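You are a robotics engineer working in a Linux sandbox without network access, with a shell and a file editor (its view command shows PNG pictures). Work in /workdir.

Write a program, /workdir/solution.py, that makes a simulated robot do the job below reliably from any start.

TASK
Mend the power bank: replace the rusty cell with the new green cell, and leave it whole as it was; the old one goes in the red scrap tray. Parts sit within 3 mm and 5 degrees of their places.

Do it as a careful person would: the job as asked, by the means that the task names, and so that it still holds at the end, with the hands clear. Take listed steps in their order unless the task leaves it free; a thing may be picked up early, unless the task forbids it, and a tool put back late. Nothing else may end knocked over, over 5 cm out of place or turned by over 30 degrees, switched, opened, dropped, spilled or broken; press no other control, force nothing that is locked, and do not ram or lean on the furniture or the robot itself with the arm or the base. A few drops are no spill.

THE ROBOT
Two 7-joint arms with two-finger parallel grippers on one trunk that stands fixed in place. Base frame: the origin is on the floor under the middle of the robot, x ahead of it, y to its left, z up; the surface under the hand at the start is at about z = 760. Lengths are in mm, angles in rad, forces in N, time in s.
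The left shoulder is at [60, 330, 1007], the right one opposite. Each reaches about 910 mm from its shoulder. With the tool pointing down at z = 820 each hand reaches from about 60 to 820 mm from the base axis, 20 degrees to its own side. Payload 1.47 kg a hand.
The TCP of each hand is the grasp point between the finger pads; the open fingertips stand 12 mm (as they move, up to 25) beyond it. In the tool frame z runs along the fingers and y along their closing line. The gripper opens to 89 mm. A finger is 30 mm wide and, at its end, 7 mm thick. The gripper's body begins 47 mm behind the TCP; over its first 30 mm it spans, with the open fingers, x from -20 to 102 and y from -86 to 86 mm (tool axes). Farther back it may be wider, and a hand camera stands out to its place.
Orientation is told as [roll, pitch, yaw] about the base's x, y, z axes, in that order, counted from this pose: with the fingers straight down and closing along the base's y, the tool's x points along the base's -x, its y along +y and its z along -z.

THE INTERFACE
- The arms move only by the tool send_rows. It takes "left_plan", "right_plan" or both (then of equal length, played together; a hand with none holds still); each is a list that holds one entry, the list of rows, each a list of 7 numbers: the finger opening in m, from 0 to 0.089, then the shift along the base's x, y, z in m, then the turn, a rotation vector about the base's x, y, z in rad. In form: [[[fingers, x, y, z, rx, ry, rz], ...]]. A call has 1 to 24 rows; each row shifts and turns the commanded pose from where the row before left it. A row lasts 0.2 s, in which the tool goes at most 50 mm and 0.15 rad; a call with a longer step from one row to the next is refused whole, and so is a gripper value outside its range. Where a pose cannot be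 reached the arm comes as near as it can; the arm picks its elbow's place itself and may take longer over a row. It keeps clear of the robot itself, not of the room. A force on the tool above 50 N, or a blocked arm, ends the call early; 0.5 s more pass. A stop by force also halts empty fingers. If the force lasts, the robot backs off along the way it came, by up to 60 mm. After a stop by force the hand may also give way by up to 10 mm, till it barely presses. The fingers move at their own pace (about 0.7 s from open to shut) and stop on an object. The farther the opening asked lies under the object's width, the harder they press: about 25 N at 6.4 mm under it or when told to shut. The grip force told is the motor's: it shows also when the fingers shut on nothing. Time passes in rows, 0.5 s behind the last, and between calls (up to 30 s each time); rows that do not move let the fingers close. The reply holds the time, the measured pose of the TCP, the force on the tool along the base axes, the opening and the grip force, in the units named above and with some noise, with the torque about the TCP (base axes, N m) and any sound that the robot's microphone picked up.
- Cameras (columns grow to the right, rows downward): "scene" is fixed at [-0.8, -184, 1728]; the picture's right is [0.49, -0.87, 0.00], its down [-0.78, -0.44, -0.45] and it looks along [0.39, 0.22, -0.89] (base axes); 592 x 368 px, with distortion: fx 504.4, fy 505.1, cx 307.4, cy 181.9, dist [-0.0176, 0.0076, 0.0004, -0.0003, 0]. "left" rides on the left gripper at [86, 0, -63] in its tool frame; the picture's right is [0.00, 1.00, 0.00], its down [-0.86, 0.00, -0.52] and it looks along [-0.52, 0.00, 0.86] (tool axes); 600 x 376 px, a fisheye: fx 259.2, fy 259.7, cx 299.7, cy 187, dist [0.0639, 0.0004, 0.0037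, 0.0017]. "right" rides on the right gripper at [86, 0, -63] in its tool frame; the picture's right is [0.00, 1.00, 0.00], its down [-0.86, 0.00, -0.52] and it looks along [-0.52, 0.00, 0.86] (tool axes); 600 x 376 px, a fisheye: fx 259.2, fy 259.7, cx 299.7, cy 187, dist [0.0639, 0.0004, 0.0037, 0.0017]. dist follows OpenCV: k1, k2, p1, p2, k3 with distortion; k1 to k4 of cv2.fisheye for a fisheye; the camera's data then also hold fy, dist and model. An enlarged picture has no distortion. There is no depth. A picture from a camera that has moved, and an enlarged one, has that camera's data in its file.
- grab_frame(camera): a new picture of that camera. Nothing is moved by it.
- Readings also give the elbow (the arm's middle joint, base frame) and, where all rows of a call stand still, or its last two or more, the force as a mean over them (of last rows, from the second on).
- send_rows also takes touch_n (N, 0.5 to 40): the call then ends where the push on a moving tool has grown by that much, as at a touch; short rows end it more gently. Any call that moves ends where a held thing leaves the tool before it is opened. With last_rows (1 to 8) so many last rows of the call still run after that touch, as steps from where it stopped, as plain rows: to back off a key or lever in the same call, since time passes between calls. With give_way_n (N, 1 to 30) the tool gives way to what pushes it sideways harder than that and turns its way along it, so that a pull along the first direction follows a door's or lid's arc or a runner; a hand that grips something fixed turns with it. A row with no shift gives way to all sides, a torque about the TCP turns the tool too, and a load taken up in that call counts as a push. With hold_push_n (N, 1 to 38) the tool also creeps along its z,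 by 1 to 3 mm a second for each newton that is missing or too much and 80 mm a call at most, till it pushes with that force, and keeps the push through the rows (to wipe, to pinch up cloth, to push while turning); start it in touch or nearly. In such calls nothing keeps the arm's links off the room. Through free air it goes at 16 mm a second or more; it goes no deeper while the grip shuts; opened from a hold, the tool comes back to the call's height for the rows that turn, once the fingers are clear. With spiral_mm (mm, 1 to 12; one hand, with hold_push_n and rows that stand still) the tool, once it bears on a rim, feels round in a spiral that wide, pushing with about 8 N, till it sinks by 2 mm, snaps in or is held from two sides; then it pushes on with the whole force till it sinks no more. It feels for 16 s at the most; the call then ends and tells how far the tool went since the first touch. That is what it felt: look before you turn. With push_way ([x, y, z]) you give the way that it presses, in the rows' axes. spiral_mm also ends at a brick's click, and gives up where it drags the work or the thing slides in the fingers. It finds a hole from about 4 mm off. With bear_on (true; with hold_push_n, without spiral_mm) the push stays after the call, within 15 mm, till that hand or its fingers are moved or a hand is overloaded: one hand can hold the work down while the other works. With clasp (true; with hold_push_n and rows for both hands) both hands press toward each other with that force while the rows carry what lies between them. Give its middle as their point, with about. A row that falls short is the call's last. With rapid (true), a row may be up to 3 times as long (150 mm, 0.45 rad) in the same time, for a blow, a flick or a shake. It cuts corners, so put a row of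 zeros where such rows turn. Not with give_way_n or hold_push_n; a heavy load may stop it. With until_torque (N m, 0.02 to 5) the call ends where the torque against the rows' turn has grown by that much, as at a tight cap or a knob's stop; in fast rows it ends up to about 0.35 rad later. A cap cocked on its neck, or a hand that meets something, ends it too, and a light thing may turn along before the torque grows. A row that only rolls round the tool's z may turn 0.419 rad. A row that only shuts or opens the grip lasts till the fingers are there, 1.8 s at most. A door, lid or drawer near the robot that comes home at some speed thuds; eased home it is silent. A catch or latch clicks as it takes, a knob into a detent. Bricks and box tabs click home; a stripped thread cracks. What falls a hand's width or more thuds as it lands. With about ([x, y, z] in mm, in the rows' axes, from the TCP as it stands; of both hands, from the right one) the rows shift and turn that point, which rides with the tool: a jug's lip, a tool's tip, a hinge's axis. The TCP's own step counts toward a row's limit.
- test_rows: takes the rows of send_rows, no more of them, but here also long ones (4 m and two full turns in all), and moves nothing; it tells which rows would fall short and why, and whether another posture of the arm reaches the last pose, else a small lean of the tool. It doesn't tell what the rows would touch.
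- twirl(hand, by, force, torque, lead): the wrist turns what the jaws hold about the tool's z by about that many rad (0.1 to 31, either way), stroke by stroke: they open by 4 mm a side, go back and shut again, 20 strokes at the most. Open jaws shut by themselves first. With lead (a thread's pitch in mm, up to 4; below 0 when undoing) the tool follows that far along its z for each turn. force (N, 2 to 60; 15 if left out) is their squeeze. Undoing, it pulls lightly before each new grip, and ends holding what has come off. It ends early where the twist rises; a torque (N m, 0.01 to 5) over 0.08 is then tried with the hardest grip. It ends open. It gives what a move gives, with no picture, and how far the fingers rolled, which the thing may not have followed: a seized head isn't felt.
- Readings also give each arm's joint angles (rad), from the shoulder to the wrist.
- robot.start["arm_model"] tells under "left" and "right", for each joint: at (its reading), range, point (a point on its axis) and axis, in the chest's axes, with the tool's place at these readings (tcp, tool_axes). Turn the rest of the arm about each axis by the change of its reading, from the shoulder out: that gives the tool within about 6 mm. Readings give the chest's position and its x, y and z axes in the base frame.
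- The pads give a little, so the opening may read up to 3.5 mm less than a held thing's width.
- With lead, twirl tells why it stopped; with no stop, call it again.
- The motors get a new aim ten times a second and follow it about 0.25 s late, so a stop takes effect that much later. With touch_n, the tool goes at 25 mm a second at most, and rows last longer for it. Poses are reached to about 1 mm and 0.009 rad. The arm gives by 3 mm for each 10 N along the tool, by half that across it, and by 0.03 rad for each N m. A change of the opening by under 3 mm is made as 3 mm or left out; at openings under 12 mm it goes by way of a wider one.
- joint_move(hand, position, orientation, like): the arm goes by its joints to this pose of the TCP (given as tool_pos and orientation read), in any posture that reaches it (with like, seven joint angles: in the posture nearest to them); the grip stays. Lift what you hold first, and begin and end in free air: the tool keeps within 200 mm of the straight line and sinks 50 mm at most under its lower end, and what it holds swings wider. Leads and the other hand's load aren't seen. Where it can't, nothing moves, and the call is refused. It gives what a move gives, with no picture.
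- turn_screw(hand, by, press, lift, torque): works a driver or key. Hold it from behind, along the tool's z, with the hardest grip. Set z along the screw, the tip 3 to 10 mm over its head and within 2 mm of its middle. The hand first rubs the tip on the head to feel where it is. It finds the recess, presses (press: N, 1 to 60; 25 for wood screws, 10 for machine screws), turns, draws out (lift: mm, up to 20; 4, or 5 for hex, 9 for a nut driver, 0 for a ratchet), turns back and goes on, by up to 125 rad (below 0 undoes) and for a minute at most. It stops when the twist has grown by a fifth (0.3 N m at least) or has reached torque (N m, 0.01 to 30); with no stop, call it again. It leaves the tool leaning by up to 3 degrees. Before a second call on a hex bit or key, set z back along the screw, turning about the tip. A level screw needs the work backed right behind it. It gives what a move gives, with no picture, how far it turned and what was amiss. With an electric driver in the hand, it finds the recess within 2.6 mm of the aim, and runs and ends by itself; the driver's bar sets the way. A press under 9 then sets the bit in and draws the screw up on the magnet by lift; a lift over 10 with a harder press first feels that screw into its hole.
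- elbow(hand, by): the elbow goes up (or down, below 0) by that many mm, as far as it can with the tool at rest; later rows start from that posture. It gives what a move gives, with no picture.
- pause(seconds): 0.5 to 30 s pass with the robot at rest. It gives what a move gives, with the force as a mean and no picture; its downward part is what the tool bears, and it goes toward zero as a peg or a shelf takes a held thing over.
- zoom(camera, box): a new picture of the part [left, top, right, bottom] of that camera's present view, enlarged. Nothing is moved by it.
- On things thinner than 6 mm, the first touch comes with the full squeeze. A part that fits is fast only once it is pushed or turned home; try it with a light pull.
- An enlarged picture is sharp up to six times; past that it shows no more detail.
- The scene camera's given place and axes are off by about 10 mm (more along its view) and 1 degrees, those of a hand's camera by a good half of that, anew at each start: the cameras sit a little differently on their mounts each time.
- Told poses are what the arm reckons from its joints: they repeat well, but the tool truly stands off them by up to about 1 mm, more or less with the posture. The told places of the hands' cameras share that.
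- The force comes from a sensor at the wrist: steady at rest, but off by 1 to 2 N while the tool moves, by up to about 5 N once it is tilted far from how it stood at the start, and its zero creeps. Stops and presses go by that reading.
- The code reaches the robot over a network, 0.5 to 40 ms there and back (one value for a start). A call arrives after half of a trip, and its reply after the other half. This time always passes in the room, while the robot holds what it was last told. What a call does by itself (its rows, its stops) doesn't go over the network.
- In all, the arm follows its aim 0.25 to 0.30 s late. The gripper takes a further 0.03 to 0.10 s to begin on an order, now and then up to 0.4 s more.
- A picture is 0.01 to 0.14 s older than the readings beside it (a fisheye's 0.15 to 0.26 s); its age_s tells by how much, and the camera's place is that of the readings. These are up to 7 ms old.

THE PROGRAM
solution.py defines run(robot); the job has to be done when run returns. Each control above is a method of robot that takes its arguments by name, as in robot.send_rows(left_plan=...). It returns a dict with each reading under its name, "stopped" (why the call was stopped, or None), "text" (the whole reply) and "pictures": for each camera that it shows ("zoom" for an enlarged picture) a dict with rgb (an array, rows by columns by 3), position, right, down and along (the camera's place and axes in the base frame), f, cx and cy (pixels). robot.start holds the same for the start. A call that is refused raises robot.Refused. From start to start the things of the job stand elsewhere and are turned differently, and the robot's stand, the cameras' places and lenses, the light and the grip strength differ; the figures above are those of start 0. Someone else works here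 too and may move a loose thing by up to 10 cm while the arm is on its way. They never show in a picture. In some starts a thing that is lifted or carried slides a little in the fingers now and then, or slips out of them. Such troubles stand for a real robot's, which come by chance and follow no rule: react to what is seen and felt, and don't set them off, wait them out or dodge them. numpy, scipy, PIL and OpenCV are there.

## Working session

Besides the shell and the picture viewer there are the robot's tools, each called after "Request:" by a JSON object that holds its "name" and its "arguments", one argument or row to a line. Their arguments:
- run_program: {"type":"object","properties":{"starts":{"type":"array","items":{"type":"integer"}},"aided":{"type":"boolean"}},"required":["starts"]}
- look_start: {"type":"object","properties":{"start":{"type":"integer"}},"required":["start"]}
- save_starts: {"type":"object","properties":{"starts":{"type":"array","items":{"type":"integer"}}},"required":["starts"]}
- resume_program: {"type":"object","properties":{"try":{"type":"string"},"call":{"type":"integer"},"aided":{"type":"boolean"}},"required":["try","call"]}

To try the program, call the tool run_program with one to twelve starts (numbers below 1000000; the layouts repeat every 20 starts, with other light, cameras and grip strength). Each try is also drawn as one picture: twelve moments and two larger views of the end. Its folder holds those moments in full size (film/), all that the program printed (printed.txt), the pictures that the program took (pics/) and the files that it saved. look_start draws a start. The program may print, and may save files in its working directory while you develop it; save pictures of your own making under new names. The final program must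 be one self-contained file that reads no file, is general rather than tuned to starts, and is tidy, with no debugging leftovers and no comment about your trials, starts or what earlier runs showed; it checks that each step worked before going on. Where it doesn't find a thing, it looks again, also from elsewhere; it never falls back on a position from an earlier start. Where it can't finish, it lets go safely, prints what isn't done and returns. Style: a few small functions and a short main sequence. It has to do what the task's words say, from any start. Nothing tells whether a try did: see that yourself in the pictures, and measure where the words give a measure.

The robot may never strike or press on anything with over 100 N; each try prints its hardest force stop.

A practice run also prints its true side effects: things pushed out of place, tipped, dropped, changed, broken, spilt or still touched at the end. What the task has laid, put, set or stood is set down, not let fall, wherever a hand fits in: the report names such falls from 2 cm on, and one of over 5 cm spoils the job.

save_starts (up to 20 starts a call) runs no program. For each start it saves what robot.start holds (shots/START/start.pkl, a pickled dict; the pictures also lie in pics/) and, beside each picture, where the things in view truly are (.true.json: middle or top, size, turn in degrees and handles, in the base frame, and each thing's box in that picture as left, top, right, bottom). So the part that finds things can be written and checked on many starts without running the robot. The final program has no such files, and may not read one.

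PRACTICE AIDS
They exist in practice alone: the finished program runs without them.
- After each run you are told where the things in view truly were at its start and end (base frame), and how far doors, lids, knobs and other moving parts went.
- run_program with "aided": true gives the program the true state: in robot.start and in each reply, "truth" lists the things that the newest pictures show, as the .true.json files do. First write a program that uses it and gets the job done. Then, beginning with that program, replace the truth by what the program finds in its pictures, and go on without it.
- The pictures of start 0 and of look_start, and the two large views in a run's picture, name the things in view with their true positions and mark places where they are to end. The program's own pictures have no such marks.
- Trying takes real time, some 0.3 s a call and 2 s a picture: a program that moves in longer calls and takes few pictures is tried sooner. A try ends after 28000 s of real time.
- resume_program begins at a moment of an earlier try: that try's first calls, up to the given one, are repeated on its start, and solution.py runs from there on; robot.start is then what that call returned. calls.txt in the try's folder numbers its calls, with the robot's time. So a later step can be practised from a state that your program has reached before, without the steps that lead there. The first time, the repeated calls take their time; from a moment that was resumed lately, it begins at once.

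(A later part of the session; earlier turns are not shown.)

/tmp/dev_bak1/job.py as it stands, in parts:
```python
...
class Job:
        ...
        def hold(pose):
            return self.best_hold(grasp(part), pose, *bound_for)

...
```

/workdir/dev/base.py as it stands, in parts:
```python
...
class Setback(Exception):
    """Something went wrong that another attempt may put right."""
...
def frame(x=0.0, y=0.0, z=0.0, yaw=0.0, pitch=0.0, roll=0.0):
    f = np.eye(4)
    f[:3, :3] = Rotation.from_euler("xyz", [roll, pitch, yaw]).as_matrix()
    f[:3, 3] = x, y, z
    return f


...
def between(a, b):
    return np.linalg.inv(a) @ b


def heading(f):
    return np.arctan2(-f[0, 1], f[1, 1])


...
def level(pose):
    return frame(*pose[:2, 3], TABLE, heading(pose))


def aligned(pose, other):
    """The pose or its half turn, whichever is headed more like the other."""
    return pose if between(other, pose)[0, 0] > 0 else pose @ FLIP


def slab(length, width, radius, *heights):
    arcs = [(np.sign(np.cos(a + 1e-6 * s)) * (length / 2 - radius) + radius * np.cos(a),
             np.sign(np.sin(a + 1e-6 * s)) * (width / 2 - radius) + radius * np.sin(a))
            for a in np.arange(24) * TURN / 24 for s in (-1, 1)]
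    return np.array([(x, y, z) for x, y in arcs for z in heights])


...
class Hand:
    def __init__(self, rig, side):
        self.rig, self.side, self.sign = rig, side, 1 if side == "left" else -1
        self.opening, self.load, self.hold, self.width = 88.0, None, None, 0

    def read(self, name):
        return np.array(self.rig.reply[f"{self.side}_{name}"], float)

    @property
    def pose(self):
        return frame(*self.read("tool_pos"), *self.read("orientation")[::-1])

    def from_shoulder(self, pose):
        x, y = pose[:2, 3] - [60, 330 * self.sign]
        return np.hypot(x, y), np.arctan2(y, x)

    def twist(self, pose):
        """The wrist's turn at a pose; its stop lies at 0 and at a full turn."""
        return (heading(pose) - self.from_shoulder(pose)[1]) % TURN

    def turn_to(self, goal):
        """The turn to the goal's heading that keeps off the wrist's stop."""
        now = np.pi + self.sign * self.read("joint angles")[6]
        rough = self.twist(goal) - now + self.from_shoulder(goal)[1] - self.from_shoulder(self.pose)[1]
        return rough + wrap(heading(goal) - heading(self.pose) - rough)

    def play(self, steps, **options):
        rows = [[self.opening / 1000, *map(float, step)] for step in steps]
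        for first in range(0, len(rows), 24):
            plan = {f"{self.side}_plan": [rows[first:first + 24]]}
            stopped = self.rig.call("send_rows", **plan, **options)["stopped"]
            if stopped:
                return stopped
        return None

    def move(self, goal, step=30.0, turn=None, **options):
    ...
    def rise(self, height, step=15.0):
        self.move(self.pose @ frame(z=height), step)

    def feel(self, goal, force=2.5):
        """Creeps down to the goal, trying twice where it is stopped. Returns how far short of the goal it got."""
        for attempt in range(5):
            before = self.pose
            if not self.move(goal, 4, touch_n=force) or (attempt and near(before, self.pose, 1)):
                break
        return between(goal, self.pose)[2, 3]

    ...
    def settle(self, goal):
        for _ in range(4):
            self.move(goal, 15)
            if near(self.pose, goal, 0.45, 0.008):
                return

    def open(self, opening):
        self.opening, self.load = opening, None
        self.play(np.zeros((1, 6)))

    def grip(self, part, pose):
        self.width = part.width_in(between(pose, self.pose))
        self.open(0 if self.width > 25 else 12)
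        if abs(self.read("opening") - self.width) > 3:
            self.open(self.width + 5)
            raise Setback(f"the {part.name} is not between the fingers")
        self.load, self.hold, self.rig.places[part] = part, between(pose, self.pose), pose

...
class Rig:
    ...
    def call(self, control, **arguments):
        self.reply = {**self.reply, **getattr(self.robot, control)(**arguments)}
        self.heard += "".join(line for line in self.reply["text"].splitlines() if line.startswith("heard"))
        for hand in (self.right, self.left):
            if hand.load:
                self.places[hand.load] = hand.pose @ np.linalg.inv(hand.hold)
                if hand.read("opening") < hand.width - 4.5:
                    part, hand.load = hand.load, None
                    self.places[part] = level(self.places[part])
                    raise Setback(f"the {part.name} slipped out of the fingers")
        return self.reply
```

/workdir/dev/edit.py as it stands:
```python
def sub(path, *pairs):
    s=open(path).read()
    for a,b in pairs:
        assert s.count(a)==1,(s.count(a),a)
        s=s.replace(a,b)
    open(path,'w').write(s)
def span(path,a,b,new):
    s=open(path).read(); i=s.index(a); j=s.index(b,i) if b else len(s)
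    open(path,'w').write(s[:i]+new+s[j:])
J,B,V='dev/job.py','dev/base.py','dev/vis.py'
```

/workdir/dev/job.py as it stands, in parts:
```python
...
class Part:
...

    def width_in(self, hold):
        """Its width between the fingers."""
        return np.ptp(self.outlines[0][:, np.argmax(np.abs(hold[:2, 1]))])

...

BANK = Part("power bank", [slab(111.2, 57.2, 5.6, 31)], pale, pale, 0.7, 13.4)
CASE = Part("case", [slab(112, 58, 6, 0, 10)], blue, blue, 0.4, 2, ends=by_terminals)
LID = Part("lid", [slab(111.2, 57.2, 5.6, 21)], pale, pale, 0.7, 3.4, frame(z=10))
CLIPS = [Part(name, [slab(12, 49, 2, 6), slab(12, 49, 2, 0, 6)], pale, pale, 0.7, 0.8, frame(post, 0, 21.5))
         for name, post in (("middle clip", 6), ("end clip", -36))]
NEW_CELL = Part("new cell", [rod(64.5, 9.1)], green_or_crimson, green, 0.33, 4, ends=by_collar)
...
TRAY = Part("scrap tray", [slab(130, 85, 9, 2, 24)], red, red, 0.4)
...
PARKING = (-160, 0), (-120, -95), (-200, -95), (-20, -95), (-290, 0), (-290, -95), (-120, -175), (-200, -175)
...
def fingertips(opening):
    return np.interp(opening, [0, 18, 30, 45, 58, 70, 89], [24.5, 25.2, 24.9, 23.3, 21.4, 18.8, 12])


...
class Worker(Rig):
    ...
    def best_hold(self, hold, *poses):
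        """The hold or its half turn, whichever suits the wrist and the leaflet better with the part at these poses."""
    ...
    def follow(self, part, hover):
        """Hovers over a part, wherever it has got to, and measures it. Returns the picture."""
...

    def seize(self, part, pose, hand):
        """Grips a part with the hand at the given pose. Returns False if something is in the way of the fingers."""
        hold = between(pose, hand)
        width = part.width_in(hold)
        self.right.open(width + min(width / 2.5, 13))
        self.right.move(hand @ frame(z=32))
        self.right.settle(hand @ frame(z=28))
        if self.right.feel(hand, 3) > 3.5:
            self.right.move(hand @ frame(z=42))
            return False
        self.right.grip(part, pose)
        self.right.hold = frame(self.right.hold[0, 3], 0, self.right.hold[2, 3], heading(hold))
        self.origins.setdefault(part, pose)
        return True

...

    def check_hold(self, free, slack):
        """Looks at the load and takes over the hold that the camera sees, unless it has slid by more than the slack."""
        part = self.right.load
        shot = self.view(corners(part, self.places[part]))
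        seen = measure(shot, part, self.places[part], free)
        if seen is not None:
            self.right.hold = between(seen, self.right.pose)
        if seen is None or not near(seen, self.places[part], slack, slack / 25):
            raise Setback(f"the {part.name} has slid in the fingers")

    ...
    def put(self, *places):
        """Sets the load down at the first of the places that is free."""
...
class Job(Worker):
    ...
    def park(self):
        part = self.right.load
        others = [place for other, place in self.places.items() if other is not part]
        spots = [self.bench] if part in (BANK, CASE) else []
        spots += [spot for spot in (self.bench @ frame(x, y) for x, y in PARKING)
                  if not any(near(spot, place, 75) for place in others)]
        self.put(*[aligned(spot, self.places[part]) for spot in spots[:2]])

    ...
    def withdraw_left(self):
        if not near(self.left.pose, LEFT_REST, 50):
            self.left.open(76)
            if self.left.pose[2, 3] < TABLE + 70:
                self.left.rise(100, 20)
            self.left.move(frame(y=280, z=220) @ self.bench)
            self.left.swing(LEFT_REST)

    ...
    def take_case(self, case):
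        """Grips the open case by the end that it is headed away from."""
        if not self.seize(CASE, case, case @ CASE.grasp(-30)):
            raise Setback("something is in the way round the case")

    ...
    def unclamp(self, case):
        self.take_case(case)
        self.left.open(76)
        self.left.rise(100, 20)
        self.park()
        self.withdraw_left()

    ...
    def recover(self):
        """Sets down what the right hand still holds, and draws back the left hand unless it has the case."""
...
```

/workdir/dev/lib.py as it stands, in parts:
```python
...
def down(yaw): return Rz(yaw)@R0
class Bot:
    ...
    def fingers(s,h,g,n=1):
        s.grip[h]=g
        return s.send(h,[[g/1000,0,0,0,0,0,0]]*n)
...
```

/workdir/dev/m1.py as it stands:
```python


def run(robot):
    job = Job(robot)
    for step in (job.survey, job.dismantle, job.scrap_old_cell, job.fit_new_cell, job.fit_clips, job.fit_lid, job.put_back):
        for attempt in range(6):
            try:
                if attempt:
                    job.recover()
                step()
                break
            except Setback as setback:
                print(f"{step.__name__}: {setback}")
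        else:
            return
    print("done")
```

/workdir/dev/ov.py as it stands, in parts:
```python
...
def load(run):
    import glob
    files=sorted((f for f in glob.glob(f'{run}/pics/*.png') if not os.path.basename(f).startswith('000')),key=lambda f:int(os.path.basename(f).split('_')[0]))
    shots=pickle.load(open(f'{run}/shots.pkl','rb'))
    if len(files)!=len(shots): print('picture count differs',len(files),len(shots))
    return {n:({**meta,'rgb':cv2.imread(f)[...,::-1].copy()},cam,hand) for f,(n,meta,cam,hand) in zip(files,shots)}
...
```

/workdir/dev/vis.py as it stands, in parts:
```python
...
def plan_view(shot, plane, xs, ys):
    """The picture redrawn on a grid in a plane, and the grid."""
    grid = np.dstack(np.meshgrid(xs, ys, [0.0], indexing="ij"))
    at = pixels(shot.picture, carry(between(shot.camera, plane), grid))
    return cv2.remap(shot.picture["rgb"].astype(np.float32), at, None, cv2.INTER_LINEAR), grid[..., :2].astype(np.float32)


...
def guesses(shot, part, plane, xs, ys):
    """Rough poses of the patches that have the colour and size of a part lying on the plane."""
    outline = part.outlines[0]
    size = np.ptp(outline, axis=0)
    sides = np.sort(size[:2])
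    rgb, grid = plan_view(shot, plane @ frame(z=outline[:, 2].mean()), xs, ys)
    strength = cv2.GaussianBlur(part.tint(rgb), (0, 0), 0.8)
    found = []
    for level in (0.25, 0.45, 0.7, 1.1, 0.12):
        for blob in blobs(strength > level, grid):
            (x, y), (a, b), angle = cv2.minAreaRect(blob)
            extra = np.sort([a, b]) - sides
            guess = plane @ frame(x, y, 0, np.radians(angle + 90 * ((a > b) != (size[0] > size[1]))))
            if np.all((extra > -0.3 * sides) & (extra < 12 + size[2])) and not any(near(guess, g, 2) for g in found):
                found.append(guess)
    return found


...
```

```bash
cd /workdir && sed -n 290,545p dev/job.py; cat dev/rep.py
```

```text
    def __init__(self, robot):
        super().__init__(robot)
        self.bench = self.stance = None

    def park(self):
        part = self.right.load
        others = [place for other, place in self.places.items() if other is not part]
        spots = [self.bench] if part in (BANK, CASE) else []
        spots += [spot for spot in (self.bench @ frame(x, y) for x, y in PARKING)
                  if not any(near(spot, place, 75) for place in others)]
        self.put(*[aligned(spot, self.places[part]) for spot in spots[:2]])

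    def survey(self):
        self.left.move(frame(320, self.left.pose[1, 3] + 60, 1100))
        self.left.swing(LEFT_REST)
        self.travel(frame(330, -200, 1100, -0.3))
        self.travel(LOOKOUTS[0])
        picture, hand = self.view().picture, self.right.pose
        tray = self.find(TRAY)
        self.leaflet = Leaflet(Shot(picture, hand @ self.mount), tray)
        self.calibrate(self.find(BANK))
        self.leaflet = Leaflet(Shot(picture, hand @ self.mount), tray)
        self.travel(LOOKOUTS[0])
        cell = self.find(NEW_CELL)
        x, y = self.leaflet.foot - 70, self.leaflet.edge - 240
        self.bench = frame(x, min(y, cell[1, 3] - 120) if cell[0, 3] < x + 150 else y, TABLE, np.pi / 2)

    def clamp(self):
        """Holds the load up, end on to the left hand, which then grips the case below the seam."""
        part, turn = self.right.load, frame(yaw=heading(self.right.hold))
        tilted = frame(z=42) @ self.bench @ frame(pitch=-0.45)
        self.stance = self.bench @ turn @ (frame() if part is BANK else between(self.places[CASE], self.stance))
        self.travel(tilted @ turn @ self.right.hold)
        if part is BANK:
            self.check_hold(PITCHED, 10)
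            self.travel(tilted @ turn @ self.right.hold)
        case = self.right.pose @ np.linalg.inv(self.right.hold) @ turn
        self.left.opening = 76
        self.left.swing(frame(y=280, z=220) @ self.bench)
        self.left.move(case @ VICE @ frame(z=100))
        self.left.move(case @ VICE @ frame(z=70))
        if self.left.feel(case @ VICE, 4) > 6:
            raise Setback("the left hand could not get round the case")
        self.left.grip(CASE, case)

    def withdraw_left(self):
        if not near(self.left.pose, LEFT_REST, 50):
            self.left.open(76)
            if self.left.pose[2, 3] < TABLE + 70:
                self.left.rise(100, 20)
            self.left.move(frame(y=280, z=220) @ self.bench)
            self.left.swing(LEFT_REST)

    def draw_off(self):
        """Pulls the lid or a clip off the clamped case and sets it down."""
        start, self.heard = self.right.pose, ""
        self.right.rise(20, 1)
        if "pop" not in self.heard and self.right.read("force")[2] < -3:
            self.right.move(start, 3)
            self.right.release()
            raise Setback("a snap fit does not come off")
        if self.right.load is BANK:
            self.right.load, self.right.hold = LID, between(LID.seat, self.right.hold)
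        if self.right.load is LID:
            self.places.pop(BANK, None)
            self.right.rise(12)
        self.park()

    def take_case(self, case):
        """Grips the open case by the end that it is headed away from."""
        if not self.seize(CASE, case, case @ CASE.grasp(-30)):
            raise Setback("something is in the way round the case")

    def look_at_case(self):
        """The open case's pose and a picture of it, whether it lies on the table or is clamped."""
        if not self.left.load:
            return self.inspect()
        case = self.places[CASE]
        self.travel(case @ frame(-10, 0, 85))
        shot = self.view(corners(BANK, case @ frame(z=-5), 12))
        seen = measure(shot, CASE, case, PITCHED)
        if seen is not None and not near(aligned(seen, case), case, 4, 0.1):
            case = aligned(seen, case)
            self.left.hold = between(case, self.left.pose)
        return case, shot

    def dismantle(self):
        self.fast = []
        if BANK in self.places and not self.left.load:
            self.take(BANK)
            self.clamp()
            self.draw_off()
        for _ in range(8):
            case, shot = self.look_at_case()
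            found = [(part, pose) for part in (LID, *CLIPS[::-1]) for pose in lying_on(shot, case, part)]
            if not found:
                return self.left.load and self.unclamp(case)
            part, pose = found[0]
            along = between(case, pose)[0, 3]
            if not self.left.load:
                self.travel(case @ FLIP @ CASE.grasp(-30) @ frame(z=50))
                self.take_case(case @ FLIP)
                self.clamp()
                self.right.release()
            elif part in CLIPS and -39 < along < -33:
                self.unclamp(case)      # too far from the left hand's grip to be pulled: turn the case round
            else:
                part = CLIPS[int(abs(along) > 21)] if part in CLIPS else part
                hand = aligned(pose, case) @ part.grasp() @ frame(z=-2 * (part in CLIPS))
                if self.seize(part, aligned(pose, self.stance), hand):
                    self.draw_off()
        raise Setback("the case is not clear yet")

    def unclamp(self, case):
        self.take_case(case)
        self.left.open(76)
        self.left.rise(100, 20)
        self.park()
        self.withdraw_left()

    def inspect(self):
        """Measures the open case from above. Returns its pose and the picture."""
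        shot = self.follow(CASE, lambda case: case @ self.best_hold(frame(z=35), case) @ frame(25, 0, 40))
        return level(self.places[CASE]), shot

    def reach_in(self, hand):
        """Sinks between the posts until the fingers touch the rim, feeling along the case for the gap."""
        goal = frame(z=TABLE + RIM + fingertips(18) - 1.5 - hand[2, 3]) @ hand
        self.travel(goal @ frame(z=32))
        for shift in (0, 1, -1, 2, -2):
            self.right.settle(goal @ frame(shift, 0, 23))
            if self.right.feel(goal @ frame(shift)) < 4:
                return
            self.right.move(goal @ frame(shift, 0, 23))
        raise Setback("the fingers do not go in between the posts")

    def over_tray(self, tray):
        """Where a cell is laid in the tray, leaning with the hand if the tray is far."""
        reach, bearing = self.right.from_shoulder(tray)
        lean = frame(*tray[:3, 3], bearing, -np.clip((reach - 640) / 300, 0, 0.4))
        return lean @ frame(yaw=heading(aligned(tray, frame(yaw=-np.pi / 2))) - bearing) @ frame(12)

    def look_in_tray(self):
        """Whether the rusty cell lies in the tray."""
        shot = self.follow(TRAY, lambda tray: frame(z=CARRY) @ self.over_tray(tray) @ OLD_CELL.grasp())
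        floor = plan_view(shot, self.places[TRAY] @ frame(z=14), np.arange(-58, 58), np.arange(-36, 36))[0]
        return np.sum(rusty(floor) > 0.25) > 200

    def scrap_old_cell(self):
        self.right.opening = 22
        case, shot = self.inspect()
        seats = [case @ seat for seat in CELL_SEATS if contents(shot, case, seat) is OLD_CELL]
        if seats:
            cell = aligned(seats[0], frame(yaw=-np.pi / 2))
            self.reach_in(cell)
            self.right.grip(OLD_CELL, cell)
            self.right.rise(24, 6)
        elif self.look_in_tray():
            return
        else:
            self.find(OLD_CELL)
            self.take(OLD_CELL)
        self.right.hold = frame(yaw=heading(self.right.hold)) @ self.right.hold
        self.look_in_tray()
        self.lower(self.over_tray(self.places[TRAY]), TABLE + 4)
        self.right.release(8)
        if not self.look_in_tray():
            raise Setback("the rusty cell is not in the tray")

    def bring(self, part, seat):
        """Fetches a part and carries it to above its seat. Returns the hand's pose with the part in the seat."""
        case = self.places[CASE]
        self.take(part, seat)
        lift = frame(z=TABLE + CARRY - seat[2, 3])
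        self.travel(frame(80) @ lift @ seat @ self.right.hold)
        seen = measure(self.view(corners(CASE, case)), CASE, case)
        if seen is None or not near(aligned(seen, case), case, 3.5, 0.06):
            raise Setback("the case has been moved")
        self.check_hold(*((ALONG + (2, 4), 4) if part is LID else (ALONG, 1.8)))
        self.travel(lift @ seat @ self.right.hold)
        return seat @ self.right.hold

    def fit_new_cell(self):
        for _ in range(3):
            case, shot = self.inspect()
            empty = [case @ seat for seat in CELL_SEATS if contents(shot, case, seat) is not NEW_CELL]
            if not empty:
                return
            self.reach_in(self.bring(NEW_CELL, empty[0]))
            self.right.open(22)
            self.right.rise(30, 8)
        raise Setback("a seat is still empty")

    def press_on_top(self, top):
        self.right.open(0)
        for force in (20, 40):
            self.right.settle(top @ frame(z=fingertips(0) + 6))
            self.right.press(top @ frame(z=fingertips(0) - 16), force)
            self.right.rise(12, 6)
            if "snap" in self.heard:
                break
        self.right.rise(24)

    def snap_on(self, part):
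        """Takes a clip or the lid and presses it home, the way round that it was."""
        case = self.inspect()[0]
        seat = aligned(case @ part.seat, self.stance)
        goal, self.heard = self.bring(part, seat), ""
        for x, y in ((0, 0), (1.2, 0), (-1.2, 0), (0, 1.2), (0, -1.2)):
            self.right.settle(goal @ frame(x, y, 7))
            if self.right.press(goal @ frame(x, y, -7), 13) - 7 < 2.4 or "snap" in self.heard:
                break
            self.right.move(goal @ frame(x, y, 7))
        else:
            raise Setback(f"the {part.name} does not find its seat")
        self.right.release()
        if "snap" not in self.heard:
            self.press_on_top(aligned(seat, goal) @ frame(z=part.outlines[0][:, 2].max()))
        if "snap" not in self.heard:
            raise Setback(f"the {part.name} did not snap home")
        self.fast.append(part)

    def fit_clips(self):
        for clip in CLIPS:
            if clip not in self.fast:
                self.snap_on(clip)
        case, shot = self.inspect()
        for clip in CLIPS:
            seen = measure(shot, clip, case @ clip.seat, RAISED)
            if seen is None or not near(level(seen), level(case @ clip.seat), 3, 0.075):
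                self.dismantle()
                raise Setback(f"the {clip.name} sat askew")

    def fit_lid(self):
        self.snap_on(LID)
        self.places[BANK] = aligned(level(self.places.pop(CASE)), self.stance)

    def put_back(self):
        home = self.origins[BANK]
        self.take(BANK, home)
        self.put(home)
        self.follow(BANK, lambda bank: bank @ self.right.hold @ frame(z=42))
        if not near(self.places[BANK], home, 20, 0.2):
            raise Setback("the power bank is not back in its place")

    def recover(self):
        """Sets down what the right hand still holds, and draws back the left hand unless it has the case."""
        if not self.left.load and self.bench is not None:
            self.withdraw_left()
        if self.right.load:
            self.park()
        else:
            self.right.rise(30)
import sys,glob,re
pat=sys.argv[2] if len(sys.argv)>2 else r"RAISED|left the tool|Error"
for run in sorted(glob.glob(f'runs/{sys.argv[1]}_*'),key=lambda r:int(r.split('start')[1])):
    print('==',run[5:]); last=None
    for l in open(run+'/log.txt'):
        if re.search(pat,l):
            n=l.split()[0]
            if 'RAISED' in l and n==last: continue
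            if 'RAISED' in l: last=n
            print(l.strip().replace('; the commanded pose is now the measured one','').replace(' p-0.0','').replace(' p0.0','')[:170])
```

```bash
cd /workdir && ls runs/023_start19 runs/023_start19/film; python3 dev/rep.py 023 | tail -30; cat runs/023_start19/printed.txt | tail -20; cat dev/ov.py
```

```text
runs/023_start19:
calls.txt
film
film.png
log.txt
pics
printed.txt
shots.pkl
solution.py

runs/023_start19/film:
00_0s.png
01_25s.png
02_51s.png
03_86s.png
04_108s.png
05_141s.png
06_177s.png
07_220s.png
08_277s.png
09_383s.png
10_473s.png
11_557s.png
== 023_start4
== 023_start12
== 023_start13
== 023_start14
== 023_start18
== 023_start19
#185 take [new cell (460.3 -141.2 762.6 y-90.2)] RAISED the new cell was hemmed in
#287 grip [end clip (546.9 -211.0 760.0 y82.8)] RAISED the end clip is not between the fingers
#333 take [end clip (488.3 -119.1 781.5 y87.2)] RAISED the end clip was hemmed in
#370 take [end clip (487.5 -118.8 781.5 y87.4)] RAISED the end clip was hemmed in
#411 take [end clip (487.8 -118.6 781.5 y87.6)] RAISED the end clip was hemmed in
#457 take [end clip (488.5 -118.1 781.5 y87.7)] RAISED the end clip was hemmed in
#500 take [end clip (488.7 -118.0 781.5 y87.9)] RAISED the end clip was hemmed in
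fit_new_cell: the new cell was hemmed in
fit_clips: the end clip is not between the fingers
fit_clips: the end clip was hemmed in
fit_clips: the end clip was hemmed in
fit_clips: the end clip was hemmed in
fit_clips: the end clip was hemmed in
fit_clips: the end clip was hemmed in
import pickle,sys,re,os
exec(open('dev/base.py').read()); exec(open('dev/vis.py').read()); exec(open('dev/job.py').read())
def load(run):
    import glob
    files=sorted((f for f in glob.glob(f'{run}/pics/*.png') if not os.path.basename(f).startswith('000')),key=lambda f:int(os.path.basename(f).split('_')[0]))
    shots=pickle.load(open(f'{run}/shots.pkl','rb'))
    if len(files)!=len(shots): print('picture count differs',len(files),len(shots))
    return {n:({**meta,'rgb':cv2.imread(f)[...,::-1].copy()},cam,hand) for f,(n,meta,cam,hand) in zip(files,shots)}
def draw(p,cam,pts,im=None,col=(255,255,0)):
    im=p['rgb'].copy() if im is None else im
    uv=pixels(p,carry(np.linalg.inv(cam),pts)); cv2.polylines(im,[cv2.convexHull((uv*16).astype(np.int32))],True,col,1,cv2.LINE_AA,4); return im
def grid(ims,n,size=450):
    ims=[cv2.resize(i,(size,int(size*i.shape[0]/i.shape[1])),interpolation=cv2.INTER_AREA) for i in ims]
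    ims=[np.pad(i,((0,size-i.shape[0]),(0,0),(0,0))) for i in ims]
    ims+= [ims[0]*0]*(-len(ims)%n)
    cv2.imwrite('pics/m.png',np.vstack([np.hstack(ims[i:i+n]) for i in range(0,len(ims),n)])[...,::-1])
if __name__=='__main__':
    run=sys.argv[1]; S=load(run); ims=[]
    PARTS={p.name:p for p in (BANK,LID,CASE,*CLIPS,NEW_CELL,OLD_CELL,TRAY)}
    for n in map(int,sys.argv[2:]):
        p,cam,_=S[n]; im=p['rgb'].copy()
        for l in open(f'{run}/log.txt'):
            m=re.match(rf'#{n} +measure \[([a-z ]+) \(.*-> \(([-\d.]+) ([-\d.]+) ([-\d.]+) y([-\d.]+) p([-\d.]+)',l)
            if m:
                v=list(map(float,m.groups()[1:])); draw(p,cam,carry(frame(*v[:3],*np.radians(v[3:])),PARTS[m[1]].outlines[0]),im)
        cv2.putText(im,str(n),(5,25),0,.8,(255,255,0),2); ims.append(im)
    grid(ims,min(len(ims),3) if len(ims)<7 else 4,500 if len(ims)<7 else 400)
```

```bash
cd /workdir && grep -n "^#\(1[6-9][0-9]\|2[7-9][0-9]\|3[0-3][0-9]\) " runs/023_start19/log.txt | grep -v "travel" | cut -c1-230 | head -90; python3 dev/ov.py runs/023_start19 $(python3 - <<'E'
import pickle
s=pickle.load(open('runs/023_start19/shots.pkl','rb'))
print(*[x[0] for x in s if 160<x[0]<185 or 270<x[0]<300][:8])
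E
)
```

```text
171:#160 truth case [475 -156 773] -90/0; green [452 140 769] -14/135; green [490 -142 772] -90/9; lid [475 -317 770] -89/0; rusty [462 212 773] -82/26
172:#160 measure [case (474.6 -156.1 761.7 y-90.2 p-0.0)] 4 -> (474.7 -156.2 761.7 y-90.2 p-0.0) 0.92 0.92
173:#160 contents new cell 0.71 -0.67
174:#160 contents None -0.58 -0.70
176:#165 truth case [475 -156 773] -90/0; green [452 140 769] -14/135; lid [475 -317 770] -89/0; rusty [462 212 773] -82/26
177:#165 measure [new cell (452.6 140.1 760.0 y-16.2 p-0.0)] 3 -> (452.0 140.4 760.0 y-15.0 p-0.0) 0.69 0.69
178:#171 feel [(452.0 140.4 789.2 y-15.0 p-0.0) 3] -> 19.3 r(451.7 140.9 808.5 y-14.7 p0.3) F[0.4 0.3 0.3] op25.1/0.2
179:#172 seize [new cell (452.0 140.4 760.0 y-15.0 p-0.0) (452.0 140.4 789.2 y-15.0 p-0.0)] -> False (0.3 -0.3 33.6 y0.1 p0.2) clear 79
181:#177 truth case [475 -156 773] -90/0; green [452 140 769] -14/135; lid [475 -317 770] -89/0; rusty [462 212 773] -82/26
182:#177 measure [new cell (452.0 140.4 760.0 y-15.0 p-0.0)] 3 -> (451.8 139.6 760.0 y-14.4 p-0.0) 0.66 0.67
183:#184 feel [(451.8 139.6 784.0 y-104.4 p-0.0) 3] -> -1.1 r(451.1 139.6 782.9 y-104.4 p-0.2) F[0.1 0.  0.1] op77.2/0.2
184:#185 grip [new cell (451.8 139.6 760.0 y-14.4 p-0.0)] -> None r(451.6 139.4 783.3 y-104.0 p0.1) F[ 0.   0.  -0.3] op64.5/28.0
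185:#185 seize [new cell (451.8 139.6 760.0 y-14.4 p-0.0) (451.8 139.6 784.0 y-104.4 p-0.0)] -> True (-0.1 0.0 23.3 y-90.0 p0.0) clear 40
186:#185 take [new cell (460.3 -141.2 762.6 y-90.2 p-0.0)] RAISED the new cell was hemmed in
187:#185 bring [new cell (460.3 -141.2 762.6 y-90.2 p-0.0)] RAISED the new cell was hemmed in
188:#185 fit_new_cell [] RAISED the new cell was hemmed in
190:#192 feel [(569.5 -176.9 771.3 y180.0 p-0.0)] -> 12.0 r(569.8 -176.9 783.3 y-180.0 p-0.1) F[-0.7  0.5  0.1] op64.5/28.2
191:#192 lower [(569.5 -177.0 760.0 y-90.0 p-0.0)] -> 0.0 
192:#194 recover [] -> None 
194:#198 truth case [475 -156 773] -90/0; green [571 -177 769] -90/135; green [490 -142 772] -90/9; lid [475 -317 770] -89/0; rusty [462 212 773] -82/26
195:#198 measure [case (474.7 -156.2 761.7 y-90.2 p-0.0)] 4 -> (474.6 -155.9 761.7 y-90.2 p-0.0) 1.00 1.00
196:#198 contents new cell 0.72 -0.69
197:#198 contents None -0.57 -0.69
252:#270 truth case [480 -156 773] -91/0; green [465 -141 772] -91/135; clip [547 -212 763] -97/0; lid [475 -317 770] -89/0; rusty [462 212 773] -82/26
253:#270 measure [end clip (569.3 -276.8 760.0 y89.8 p-0.0)] 3 -> None 0.00 0.00 0.00 0.00
255:#272 truth case [480 -156 773] -91/0; green [465 -141 772] -91/135; green [495 -141 772] -91/9; clip [547 -212 763] -97/0; clip [480 -162 785] -91/0; lid [475 -317 770] -89/0
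256:#272 measure [end clip (547.0 -211.5 760.0 y82.4 p-0.0)] 3 -> (547.0 -211.6 760.0 y82.4 p-0.0) 1.00 1.00 0.63 0.63
257:#272 measure [end clip (888.9 -62.2 760.0 y153.4 p-0.0)] 3 -> None 0.62 0.62 0.54 0.64
258:#272 measure [end clip (673.0 -324.8 760.0 y164.6 p-0.0)] 3 -> None 0.00 0.00 0.00 0.00
259:#272 measure [end clip (491.1 -127.6 760.0 y33.7 p-0.0)] 3 -> None 0.36 0.39 0.00 0.29
260:#272 measure [end clip (480.3 -119.6 783.1 y-91.4 p-0.0)] 4 -> None 0.38 0.46 0.00 0.29
261:#272 measure [end clip (478.6 -191.6 783.1 y88.6 p-0.0)] 4 -> None 0.00 0.00 0.00 0.00
262:#272 measure [end clip (550.6 -235.5 781.6 y82.9 p-0.0)] 4 -> (547.2 -212.3 760.7 y82.9 p-0.0) 0.89 1.00 0.63 0.63
263:#272 find [end clip] -> (547.0 -211.6 760.0 y82.4 p-0.0) 
265:#277 truth case [480 -156 773] -91/0; green [465 -141 772] -91/135; green [495 -141 772] -91/9; clip [547 -212 763] -97/0; clip [480 -162 785] -91/0; lid [475 -317 770] -89/0
266:#277 measure [end clip (547.0 -211.6 760.0 y82.4 p-0.0)] 3 -> (546.9 -211.0 760.0 y82.8 p-0.0) 1.00 1.00 0.99 0.51
267:#285 feel [(546.9 -211.0 783.5 y82.8 p-0.0) 3] -> 1.1 r(547.0 -210.7 784.6 y82.9 p-0.3) F[ 0.3 -0.1  1.8] op62.0/0.5
268:#287 grip [end clip (546.9 -211.0 760.0 y82.8 p-0.0)] RAISED the end clip is not between the fingers
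269:#287 seize [end clip (546.9 -211.0 760.0 y82.8 p-0.0) (546.9 -211.0 783.5 y82.8 p-0.0)] RAISED the end clip is not between the fingers
270:#287 take [end clip (480.3 -119.6 781.5 y88.6 p-0.0)] RAISED the end clip is not between the fingers
271:#287 bring [end clip (480.3 -119.6 781.5 y88.6 p-0.0)] RAISED the end clip is not between the fingers
272:#287 snap_on [end clip] RAISED the end clip is not between the fingers
273:#287 fit_clips [] RAISED the end clip is not between the fingers
274:#288 recover [] -> None 
276:#292 truth case [487 -155 773] -92/0; green [473 -141 772] -91/135; green [502 -141 772] -91/9; clip [543 -211 763] -97/0; clip [486 -161 785] -92/0; lid [475 -317 770] -89/0
277:#292 measure [case (479.5 -155.6 761.6 y-91.4 p-0.0)] 4 -> (486.5 -155.1 761.4 y-92.8 p-0.0) 0.34 0.79
279:#296 truth case [487 -155 773] -92/0; green [473 -141 772] -91/135; green [502 -141 772] -91/9; clip [543 -211 763] -97/0; clip [486 -161 785] -92/0; lid [475 -317 770] -89/0
280:#296 measure [end clip (546.9 -211.0 760.0 y82.8 p-0.0)] 3 -> (542.2 -210.4 760.0 y82.9 p-0.0) 0.80 1.00 0.77 0.52
281:#304 feel [(542.2 -210.4 783.5 y82.9 p-0.0) 3] -> 9.4 r(542.8 -210.3 792.9 y83.0 p0.1) F[-0.2 -0.1 -0.6] op61.7/0.0
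282:#305 seize [end clip (542.2 -210.4 760.0 y82.9 p-0.0) (542.2 -210.4 783.5 y82.9 p-0.0)] -> False (0.4 0.0 24.1 y0.0 p0.0) clear 234
284:#310 truth case [487 -155 773] -91/0; green [473 -141 772] -91/135; green [502 -141 772] -91/9; clip [543 -211 763] -97/0; clip [487 -161 785] -91/0; lid [475 -317 770] -89/0
285:#310 measure [end clip (542.2 -210.4 760.0 y82.9 p-0.0)] 3 -> (542.2 -210.1 760.0 y82.7 p-0.0) 1.00 1.00 0.99 0.99
286:#318 feel [(544.5 -192.2 783.5 y82.7 p-0.0) 3] -> 6.4 r(544.9 -192.4 789.9 y82.5 p0.1) F[-0.4  0.2  0.1] op61.7/0.2
287:#319 seize [end clip (542.2 -210.1 760.0 y82.7 p-0.0) (544.5 -192.2 783.5 y82.7 p-0.0)] -> False (0.4 0.0 24.1 y0.0 p0.0) clear 215
289:#324 truth case [486 -155 773] -92/0; green [472 -141 772] -92/135; green [501 -141 772] -92/9; clip [543 -211 763] -97/0; clip [486 -161 785] -92/0; lid [475 -317 770] -89/0
290:#324 measure [end clip (542.2 -210.1 760.0 y82.7 p-0.0)] 3 -> (542.2 -210.4 760.0 y82.6 p-0.0) 1.00 1.00 0.99 0.99
291:#332 feel [(539.8 -228.2 783.5 y82.6 p-0.0) 3] -> 6.3 r(540.0 -228.3 789.8 y82.6 p-0.3) F[ 0.2 -0.1  0.3] op61.7/0.3
292:#333 seize [end clip (542.2 -210.4 760.0 y82.6 p-0.0) (539.8 -228.2 783.5 y82.6 p-0.0)] -> False (0.4 0.0 24.1 y0.0 p0.0) clear 252
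293:#333 take [end clip (488.3 -119.1 781.5 y87.2 p-0.0)] RAISED the end clip was hemmed in
294:#333 bring [end clip (488.3 -119.1 781.5 y87.2 p-0.0)] RAISED the end clip was hemmed in
295:#333 snap_on [end clip] RAISED the end clip was hemmed in
296:#333 fit_clips [] RAISED the end clip was hemmed in
297:#334 recover [] -> None 
299:#338 truth case [486 -155 773] -92/0; green [472 -141 772] -92/135; green [501 -141 772] -92/9; clip [543 -211 763] -97/0; clip [486 -161 785] -92/0; lid [475 -317 770] -89/0
300:#338 measure [case (486.5 -155.1 761.4 y-92.8 p-0.0)] 4 -> (485.9 -154.7 761.5 y-92.6 p-0.0) 0.97 0.98
```

View /workdir/pics/m.png

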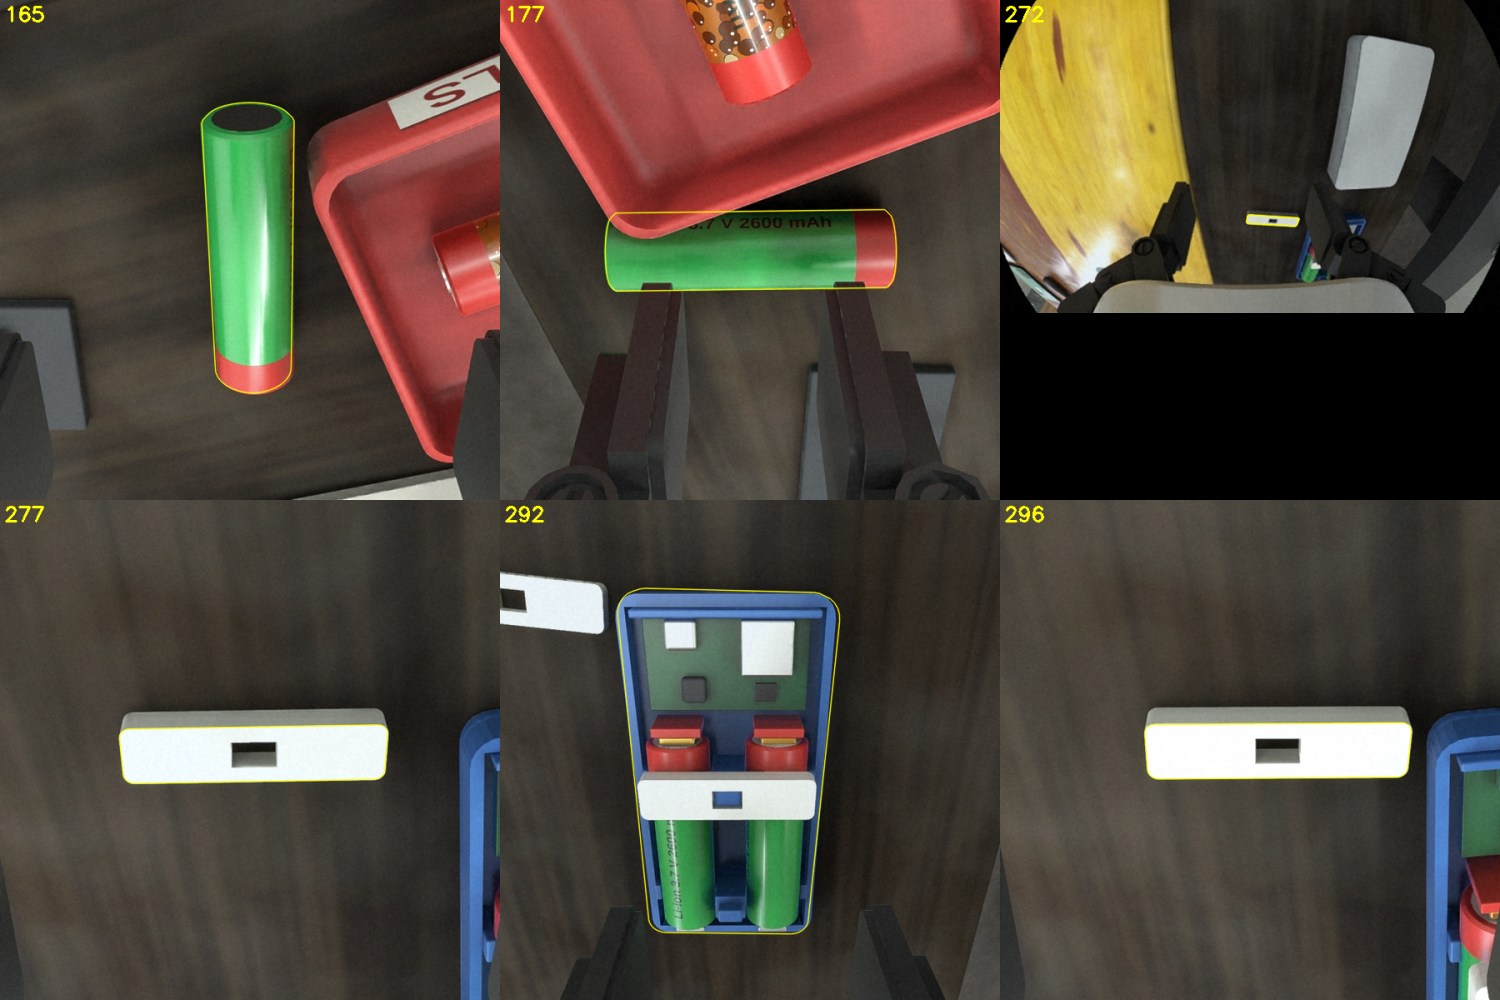

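```bash
cd /workdir && cp -r dev /tmp/dev_bak3 && cat > /tmp/e1.py <<'E'
exec(open('dev/edit.py').read())
sub(B,
('''def slab(length''','''def patch(pose, length, width):
    return tuple(pose[:2, 3]), (length, width), np.degrees(heading(pose))


def slab(length'''),
('self.open(0 if self.width > 25 else 12)','self.open(12 if 15 < self.width < 25 else 0)'),
('''        self.reply = {**self.reply, **getattr(self.robot, control)(**arguments)}
''','''        try:
            self.reply = {**self.reply, **getattr(self.robot, control)(**arguments)}
        except self.robot.Refused as refusal:
            raise Setback(f"refused: {refusal}") from refusal
'''))
span(J,'    def width_in(self, hold):','BANK = Part','''    @property
    def size(self):
        return np.ptp(self.outlines[0], axis=0)

    def width_in(self, hold):
        """Its width between the fingers."""
        return self.size[np.argmax(np.abs(hold[:2, 1]))]

    def grasp(self, along=0, yaw=0):
        return frame(z=self.tips + fingertips(self.width_in(frame(yaw=yaw))), yaw=yaw) @ frame(along)

    def holds(self):
        """Ways to grip it: by the middle, crosswise, and with the fingers flush with either end."""
        length, width = self.size[:2]
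        return [self.grasp(side * min(abs(extent / 2 - 15) + 2, 30), yaw) for side in (0, 1, -1)
                for yaw, extent, gap in ((0, length, width), (np.pi / 2, width, length)) if gap < 70]


''')
sub(V,('''    outline = part.outlines[0]
    size = np.ptp(outline, axis=0)
    sides = np.sort(size[:2])
    rgb, grid = plan_view(shot, plane @ frame(z=outline[:, 2].mean()), xs, ys)
''','''    size, sides = part.size, np.sort(part.size[:2])
    rgb, grid = plan_view(shot, plane @ frame(z=part.outlines[0][:, 2].mean()), xs, ys)
'''))
span(J,'    def seize(self','    def check_hold','''    def occupied(self, part, pose, length, width):
        """Whether another part is known to reach into such a rectangle of the table."""
        return any(cv2.rotatedRectangleIntersection(patch(pose, length, width), patch(place, *other.size[:2]))[0]
                   for other, place in self.places.items() if other is not part)

    def seize(self, part, pose, hand):
        """Grips a part with the hand at the given pose. Returns False if something is in the way of the fingers."""
        turn = frame(yaw=heading(between(pose, hand)))
        width = part.width_in(turn)
        self.right.open(width + np.clip(width / 2.5, 7, 13))
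        self.right.move(hand @ frame(z=32))
        self.right.settle(hand @ frame(z=28))
        if self.right.feel(hand, 3) > 3.5:
            self.right.move(hand @ frame(z=42))
            return False
        self.right.grip(part, pose)
        x, _, z = between(turn, self.right.hold)[:3, 3]
        self.right.hold = turn @ frame(x, 0, z)
        self.origins.setdefault(part, pose)
        return True

    def take(self, part, *bound_for):
        """Grips a loose part by its middle. One that is hemmed in is taken another way, to be set down in the open."""
        def choice(pose):
            return min(holds, key=lambda k: self.occupied(part, pose @ holds[k], 33, part.width_in(holds[k]) + 30))

        def hand(pose):
            return pose @ self.best_hold(holds[choice(pose)], pose, *bound_for)

        holds, self.right.opening = dict(enumerate(part.holds())), 70
        while holds and not self.right.load:
            self.follow(part, lambda pose: hand(pose) @ frame(z=42))
            pose = self.places[part]
            tried = choice(pose)
            if self.seize(part, pose, hand(pose)) and tried == 0:
                return
            del holds[tried]
        raise Setback(f"the {part.name} was hemmed in")

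''')
span(J,'    def park(self):','    def survey','''    def park(self):
        part, turn = self.right.load, frame(yaw=heading(self.right.hold))
        spots = [aligned(self.bench @ frame(x, y) @ turn, self.places[part]) for x, y in ((0, 0), *PARKING)]
        free = [spot for spot in spots[1:] if not self.occupied(part, spot, *part.size[:2] + 45)]
        self.put(*(spots[:1] + free if part in (BANK, CASE) else free)[:2])

''')
sub(J,('''            if not found:
                return self.left.load and self.unclamp(case)
''','''            if not found:
                return self.unclamp(case)
'''),
('''    def unclamp(self, case):
        self.take_case(case)
        self.left.open(76)
        self.left.rise(100, 20)
        self.park()
        self.withdraw_left()
''','''    def unclamp(self, case):
        """Takes the case from the left hand, if it is there, and sets it down."""
        if self.left.load:
            self.take_case(case)
            self.left.open(76)
            self.left.rise(100, 20)
            self.park()
            self.withdraw_left()
'''),
('''        self.places[BANK] = aligned(level(self.places.pop(CASE)), self.stance)
''','''        self.places = {BANK: aligned(level(self.places[CASE]), self.stance), TRAY: self.places[TRAY]}
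'''))
open(J,'a').write('''
    def let_go(self):
        self.recover()
        self.unclamp(self.places.get(CASE))
        self.right.rise(60)
''')
open('dev/m1.py','w').write('''

def achieve(job, step):
    """Tries a step until it has worked, tidying up after each setback."""
    for attempt in range(8):
        try:
            if attempt:
                job.recover()
            step()
            return True
        except Setback as setback:
            print(f"{step.__name__}: {setback}")
    return False


def run(robot):
    job = Job(robot)
    steps = [job.survey, job.dismantle, job.scrap_old_cell, job.fit_new_cell, job.fit_clips, job.fit_lid, job.put_back]
    while steps and achieve(job, steps[0]):
        steps.pop(0)
    achieve(job, job.let_go)
    print("Not done: " + ", ".join(step.__name__ for step in steps) if steps else "The power bank is mended.")
''')
E
python3 /tmp/e1.py && dev/mk.sh dev/base.py dev/vis.py dev/job.py dev/m1.py dev/log.py && python3 - <<'E'
import json,glob,numpy as np
exec(open('dev/base.py').read()); exec(open('dev/vis.py').read()); exec(open('dev/job.py').read())
for p in (CLIPS[0],NEW_CELL,LID): print(p.name,[(h[:3,3].round(1).tolist(),round(np.degrees(heading(h)))) for h in p.holds()])
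print(cv2.rotatedRectangleIntersection(patch(frame(),np.float64(10),10),patch(frame(5,0),*LID.size[:2]))[0])
for s in range(20):
    fs=glob.glob(f'shots/{s}/pics/*scene*.true.json') or glob.glob(f'shots/{s}/*scene*.true.json')
    t=json.load(open(fs[0])); t=t if isinstance(t,list) else t.get('things',t)
    o=[]
    for x in t:
        n=x['name']
        if any(w in n for w in ('tray','green','case')) and 'centre' in x:
            c=np.array(x['centre']); o.append(f"{n[:10]} {c[:2]} r{np.hypot(c[0]-60,c[1]+330):.0f}")
    print(s,o)
E
```

```text
middle clip [([0.0, 0.0, 23.5], 0), ([0.0, 0.0, 25.8], 90), ([11.0, 0.0, 23.5], 0), ([0.0, 11.5, 25.8], 90), ([-11.0, 0.0, 23.5], 0), ([-0.0, -11.5, 25.8], 90)]
new cell [([0.0, 0.0, 29.2], 0), ([0.0, 0.0, 24.0], 90), ([19.2, 0.0, 29.2], 0), ([0.0, 7.9, 24.0], 90), ([-19.2, 0.0, 29.2], 0), ([-0.0, -7.9, 24.0], 90)]
lid [([0.0, 0.0, 24.9], 0), ([30.0, 0.0, 24.9], 0), ([-30.0, 0.0, 24.9], 0)]
2
0 ['power bank [ 395. -224.] r351', 'green cell [ 511. -167.] r480', 'red scrap  [311. 131.] r525']
1 ['power bank [ 448. -148.] r429', 'green cell [416. -38.] r460', 'red scrap  [367. 242.] r649']
2 ['power bank [ 462. -157.] r438', 'green cell [ 572. -263.] r516', 'red scrap  [414. 172.] r614']
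3 ['power bank [ 375. -283.] r318', 'green cell [272. -99.] r314', 'red scrap  [327.  80.] r489']
4 ['power bank [513. -93.] r511', 'green cell [ 694. -102.] r674', 'red scrap  [477. 269.] r730']
5 ['power bank [ 553. -263.] r498', 'green cell [ 418. -257.] r365', 'red scrap  [356. 139.] r555']
6 ['power bank [ 493. -204.] r451', 'green cell [389. -94.] r405', 'red scrap  [363. 255.] r659']
7 ['power bank [ 423. -142.] r409', 'green cell [ 566. -229.] r516', 'red scrap  [412. 166.] r608']
8 ['power bank [ 533. -227.] r484', 'green cell [ 457. -116.] r451', 'red scrap  [454. 129.] r605']
9 ['power bank [ 327. -242.] r281', 'green cell [ 518. -328.] r458', 'red scrap  [324.  89.] r495']
10 ['power bank [ 557. -206.] r512', 'green cell [496. -37.] r525', 'red scrap  [411. 262.] r688']
11 ['power bank [ 561. -136.] r537', 'green cell [336. -68.] r381', 'red scrap  [370. 181.] r598']
12 ['power bank [ 506. -261.] r451', 'green cell [ 502. -164.] r472', 'red scrap  [413. 139.] r587']
13 ['power bank [ 470. -209.] r427', 'green cell [384. -55.] r425', 'red scrap  [372. 217.] r630']
14 ['power bank [423. -14.] r481', 'green cell [323. 194.] r586', 'red scrap  [375. 313.] r716']
15 ['power bank [ 346. -157.] r334', 'green cell [ 499. -138.] r479', 'red scrap  [326. 145.] r544']
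16 ['power bank [ 531. -208.] r487', 'green cell [ 378. -166.] r358', 'red scrap  [371.  86.] r519']
17 ['power bank [ 546. -312.] r486', 'green cell [ 372. -242.] r324', 'red scrap  [325.  79.] r487']
18 ['power bank [599. -92.] r589', 'green cell [497. 122.] r629', 'red scrap  [487. 275.] r741']
19 ['power bank [581. -99.] r570', 'green cell [452. 140.] r612', 'red scrap  [463. 226.] r687']
```

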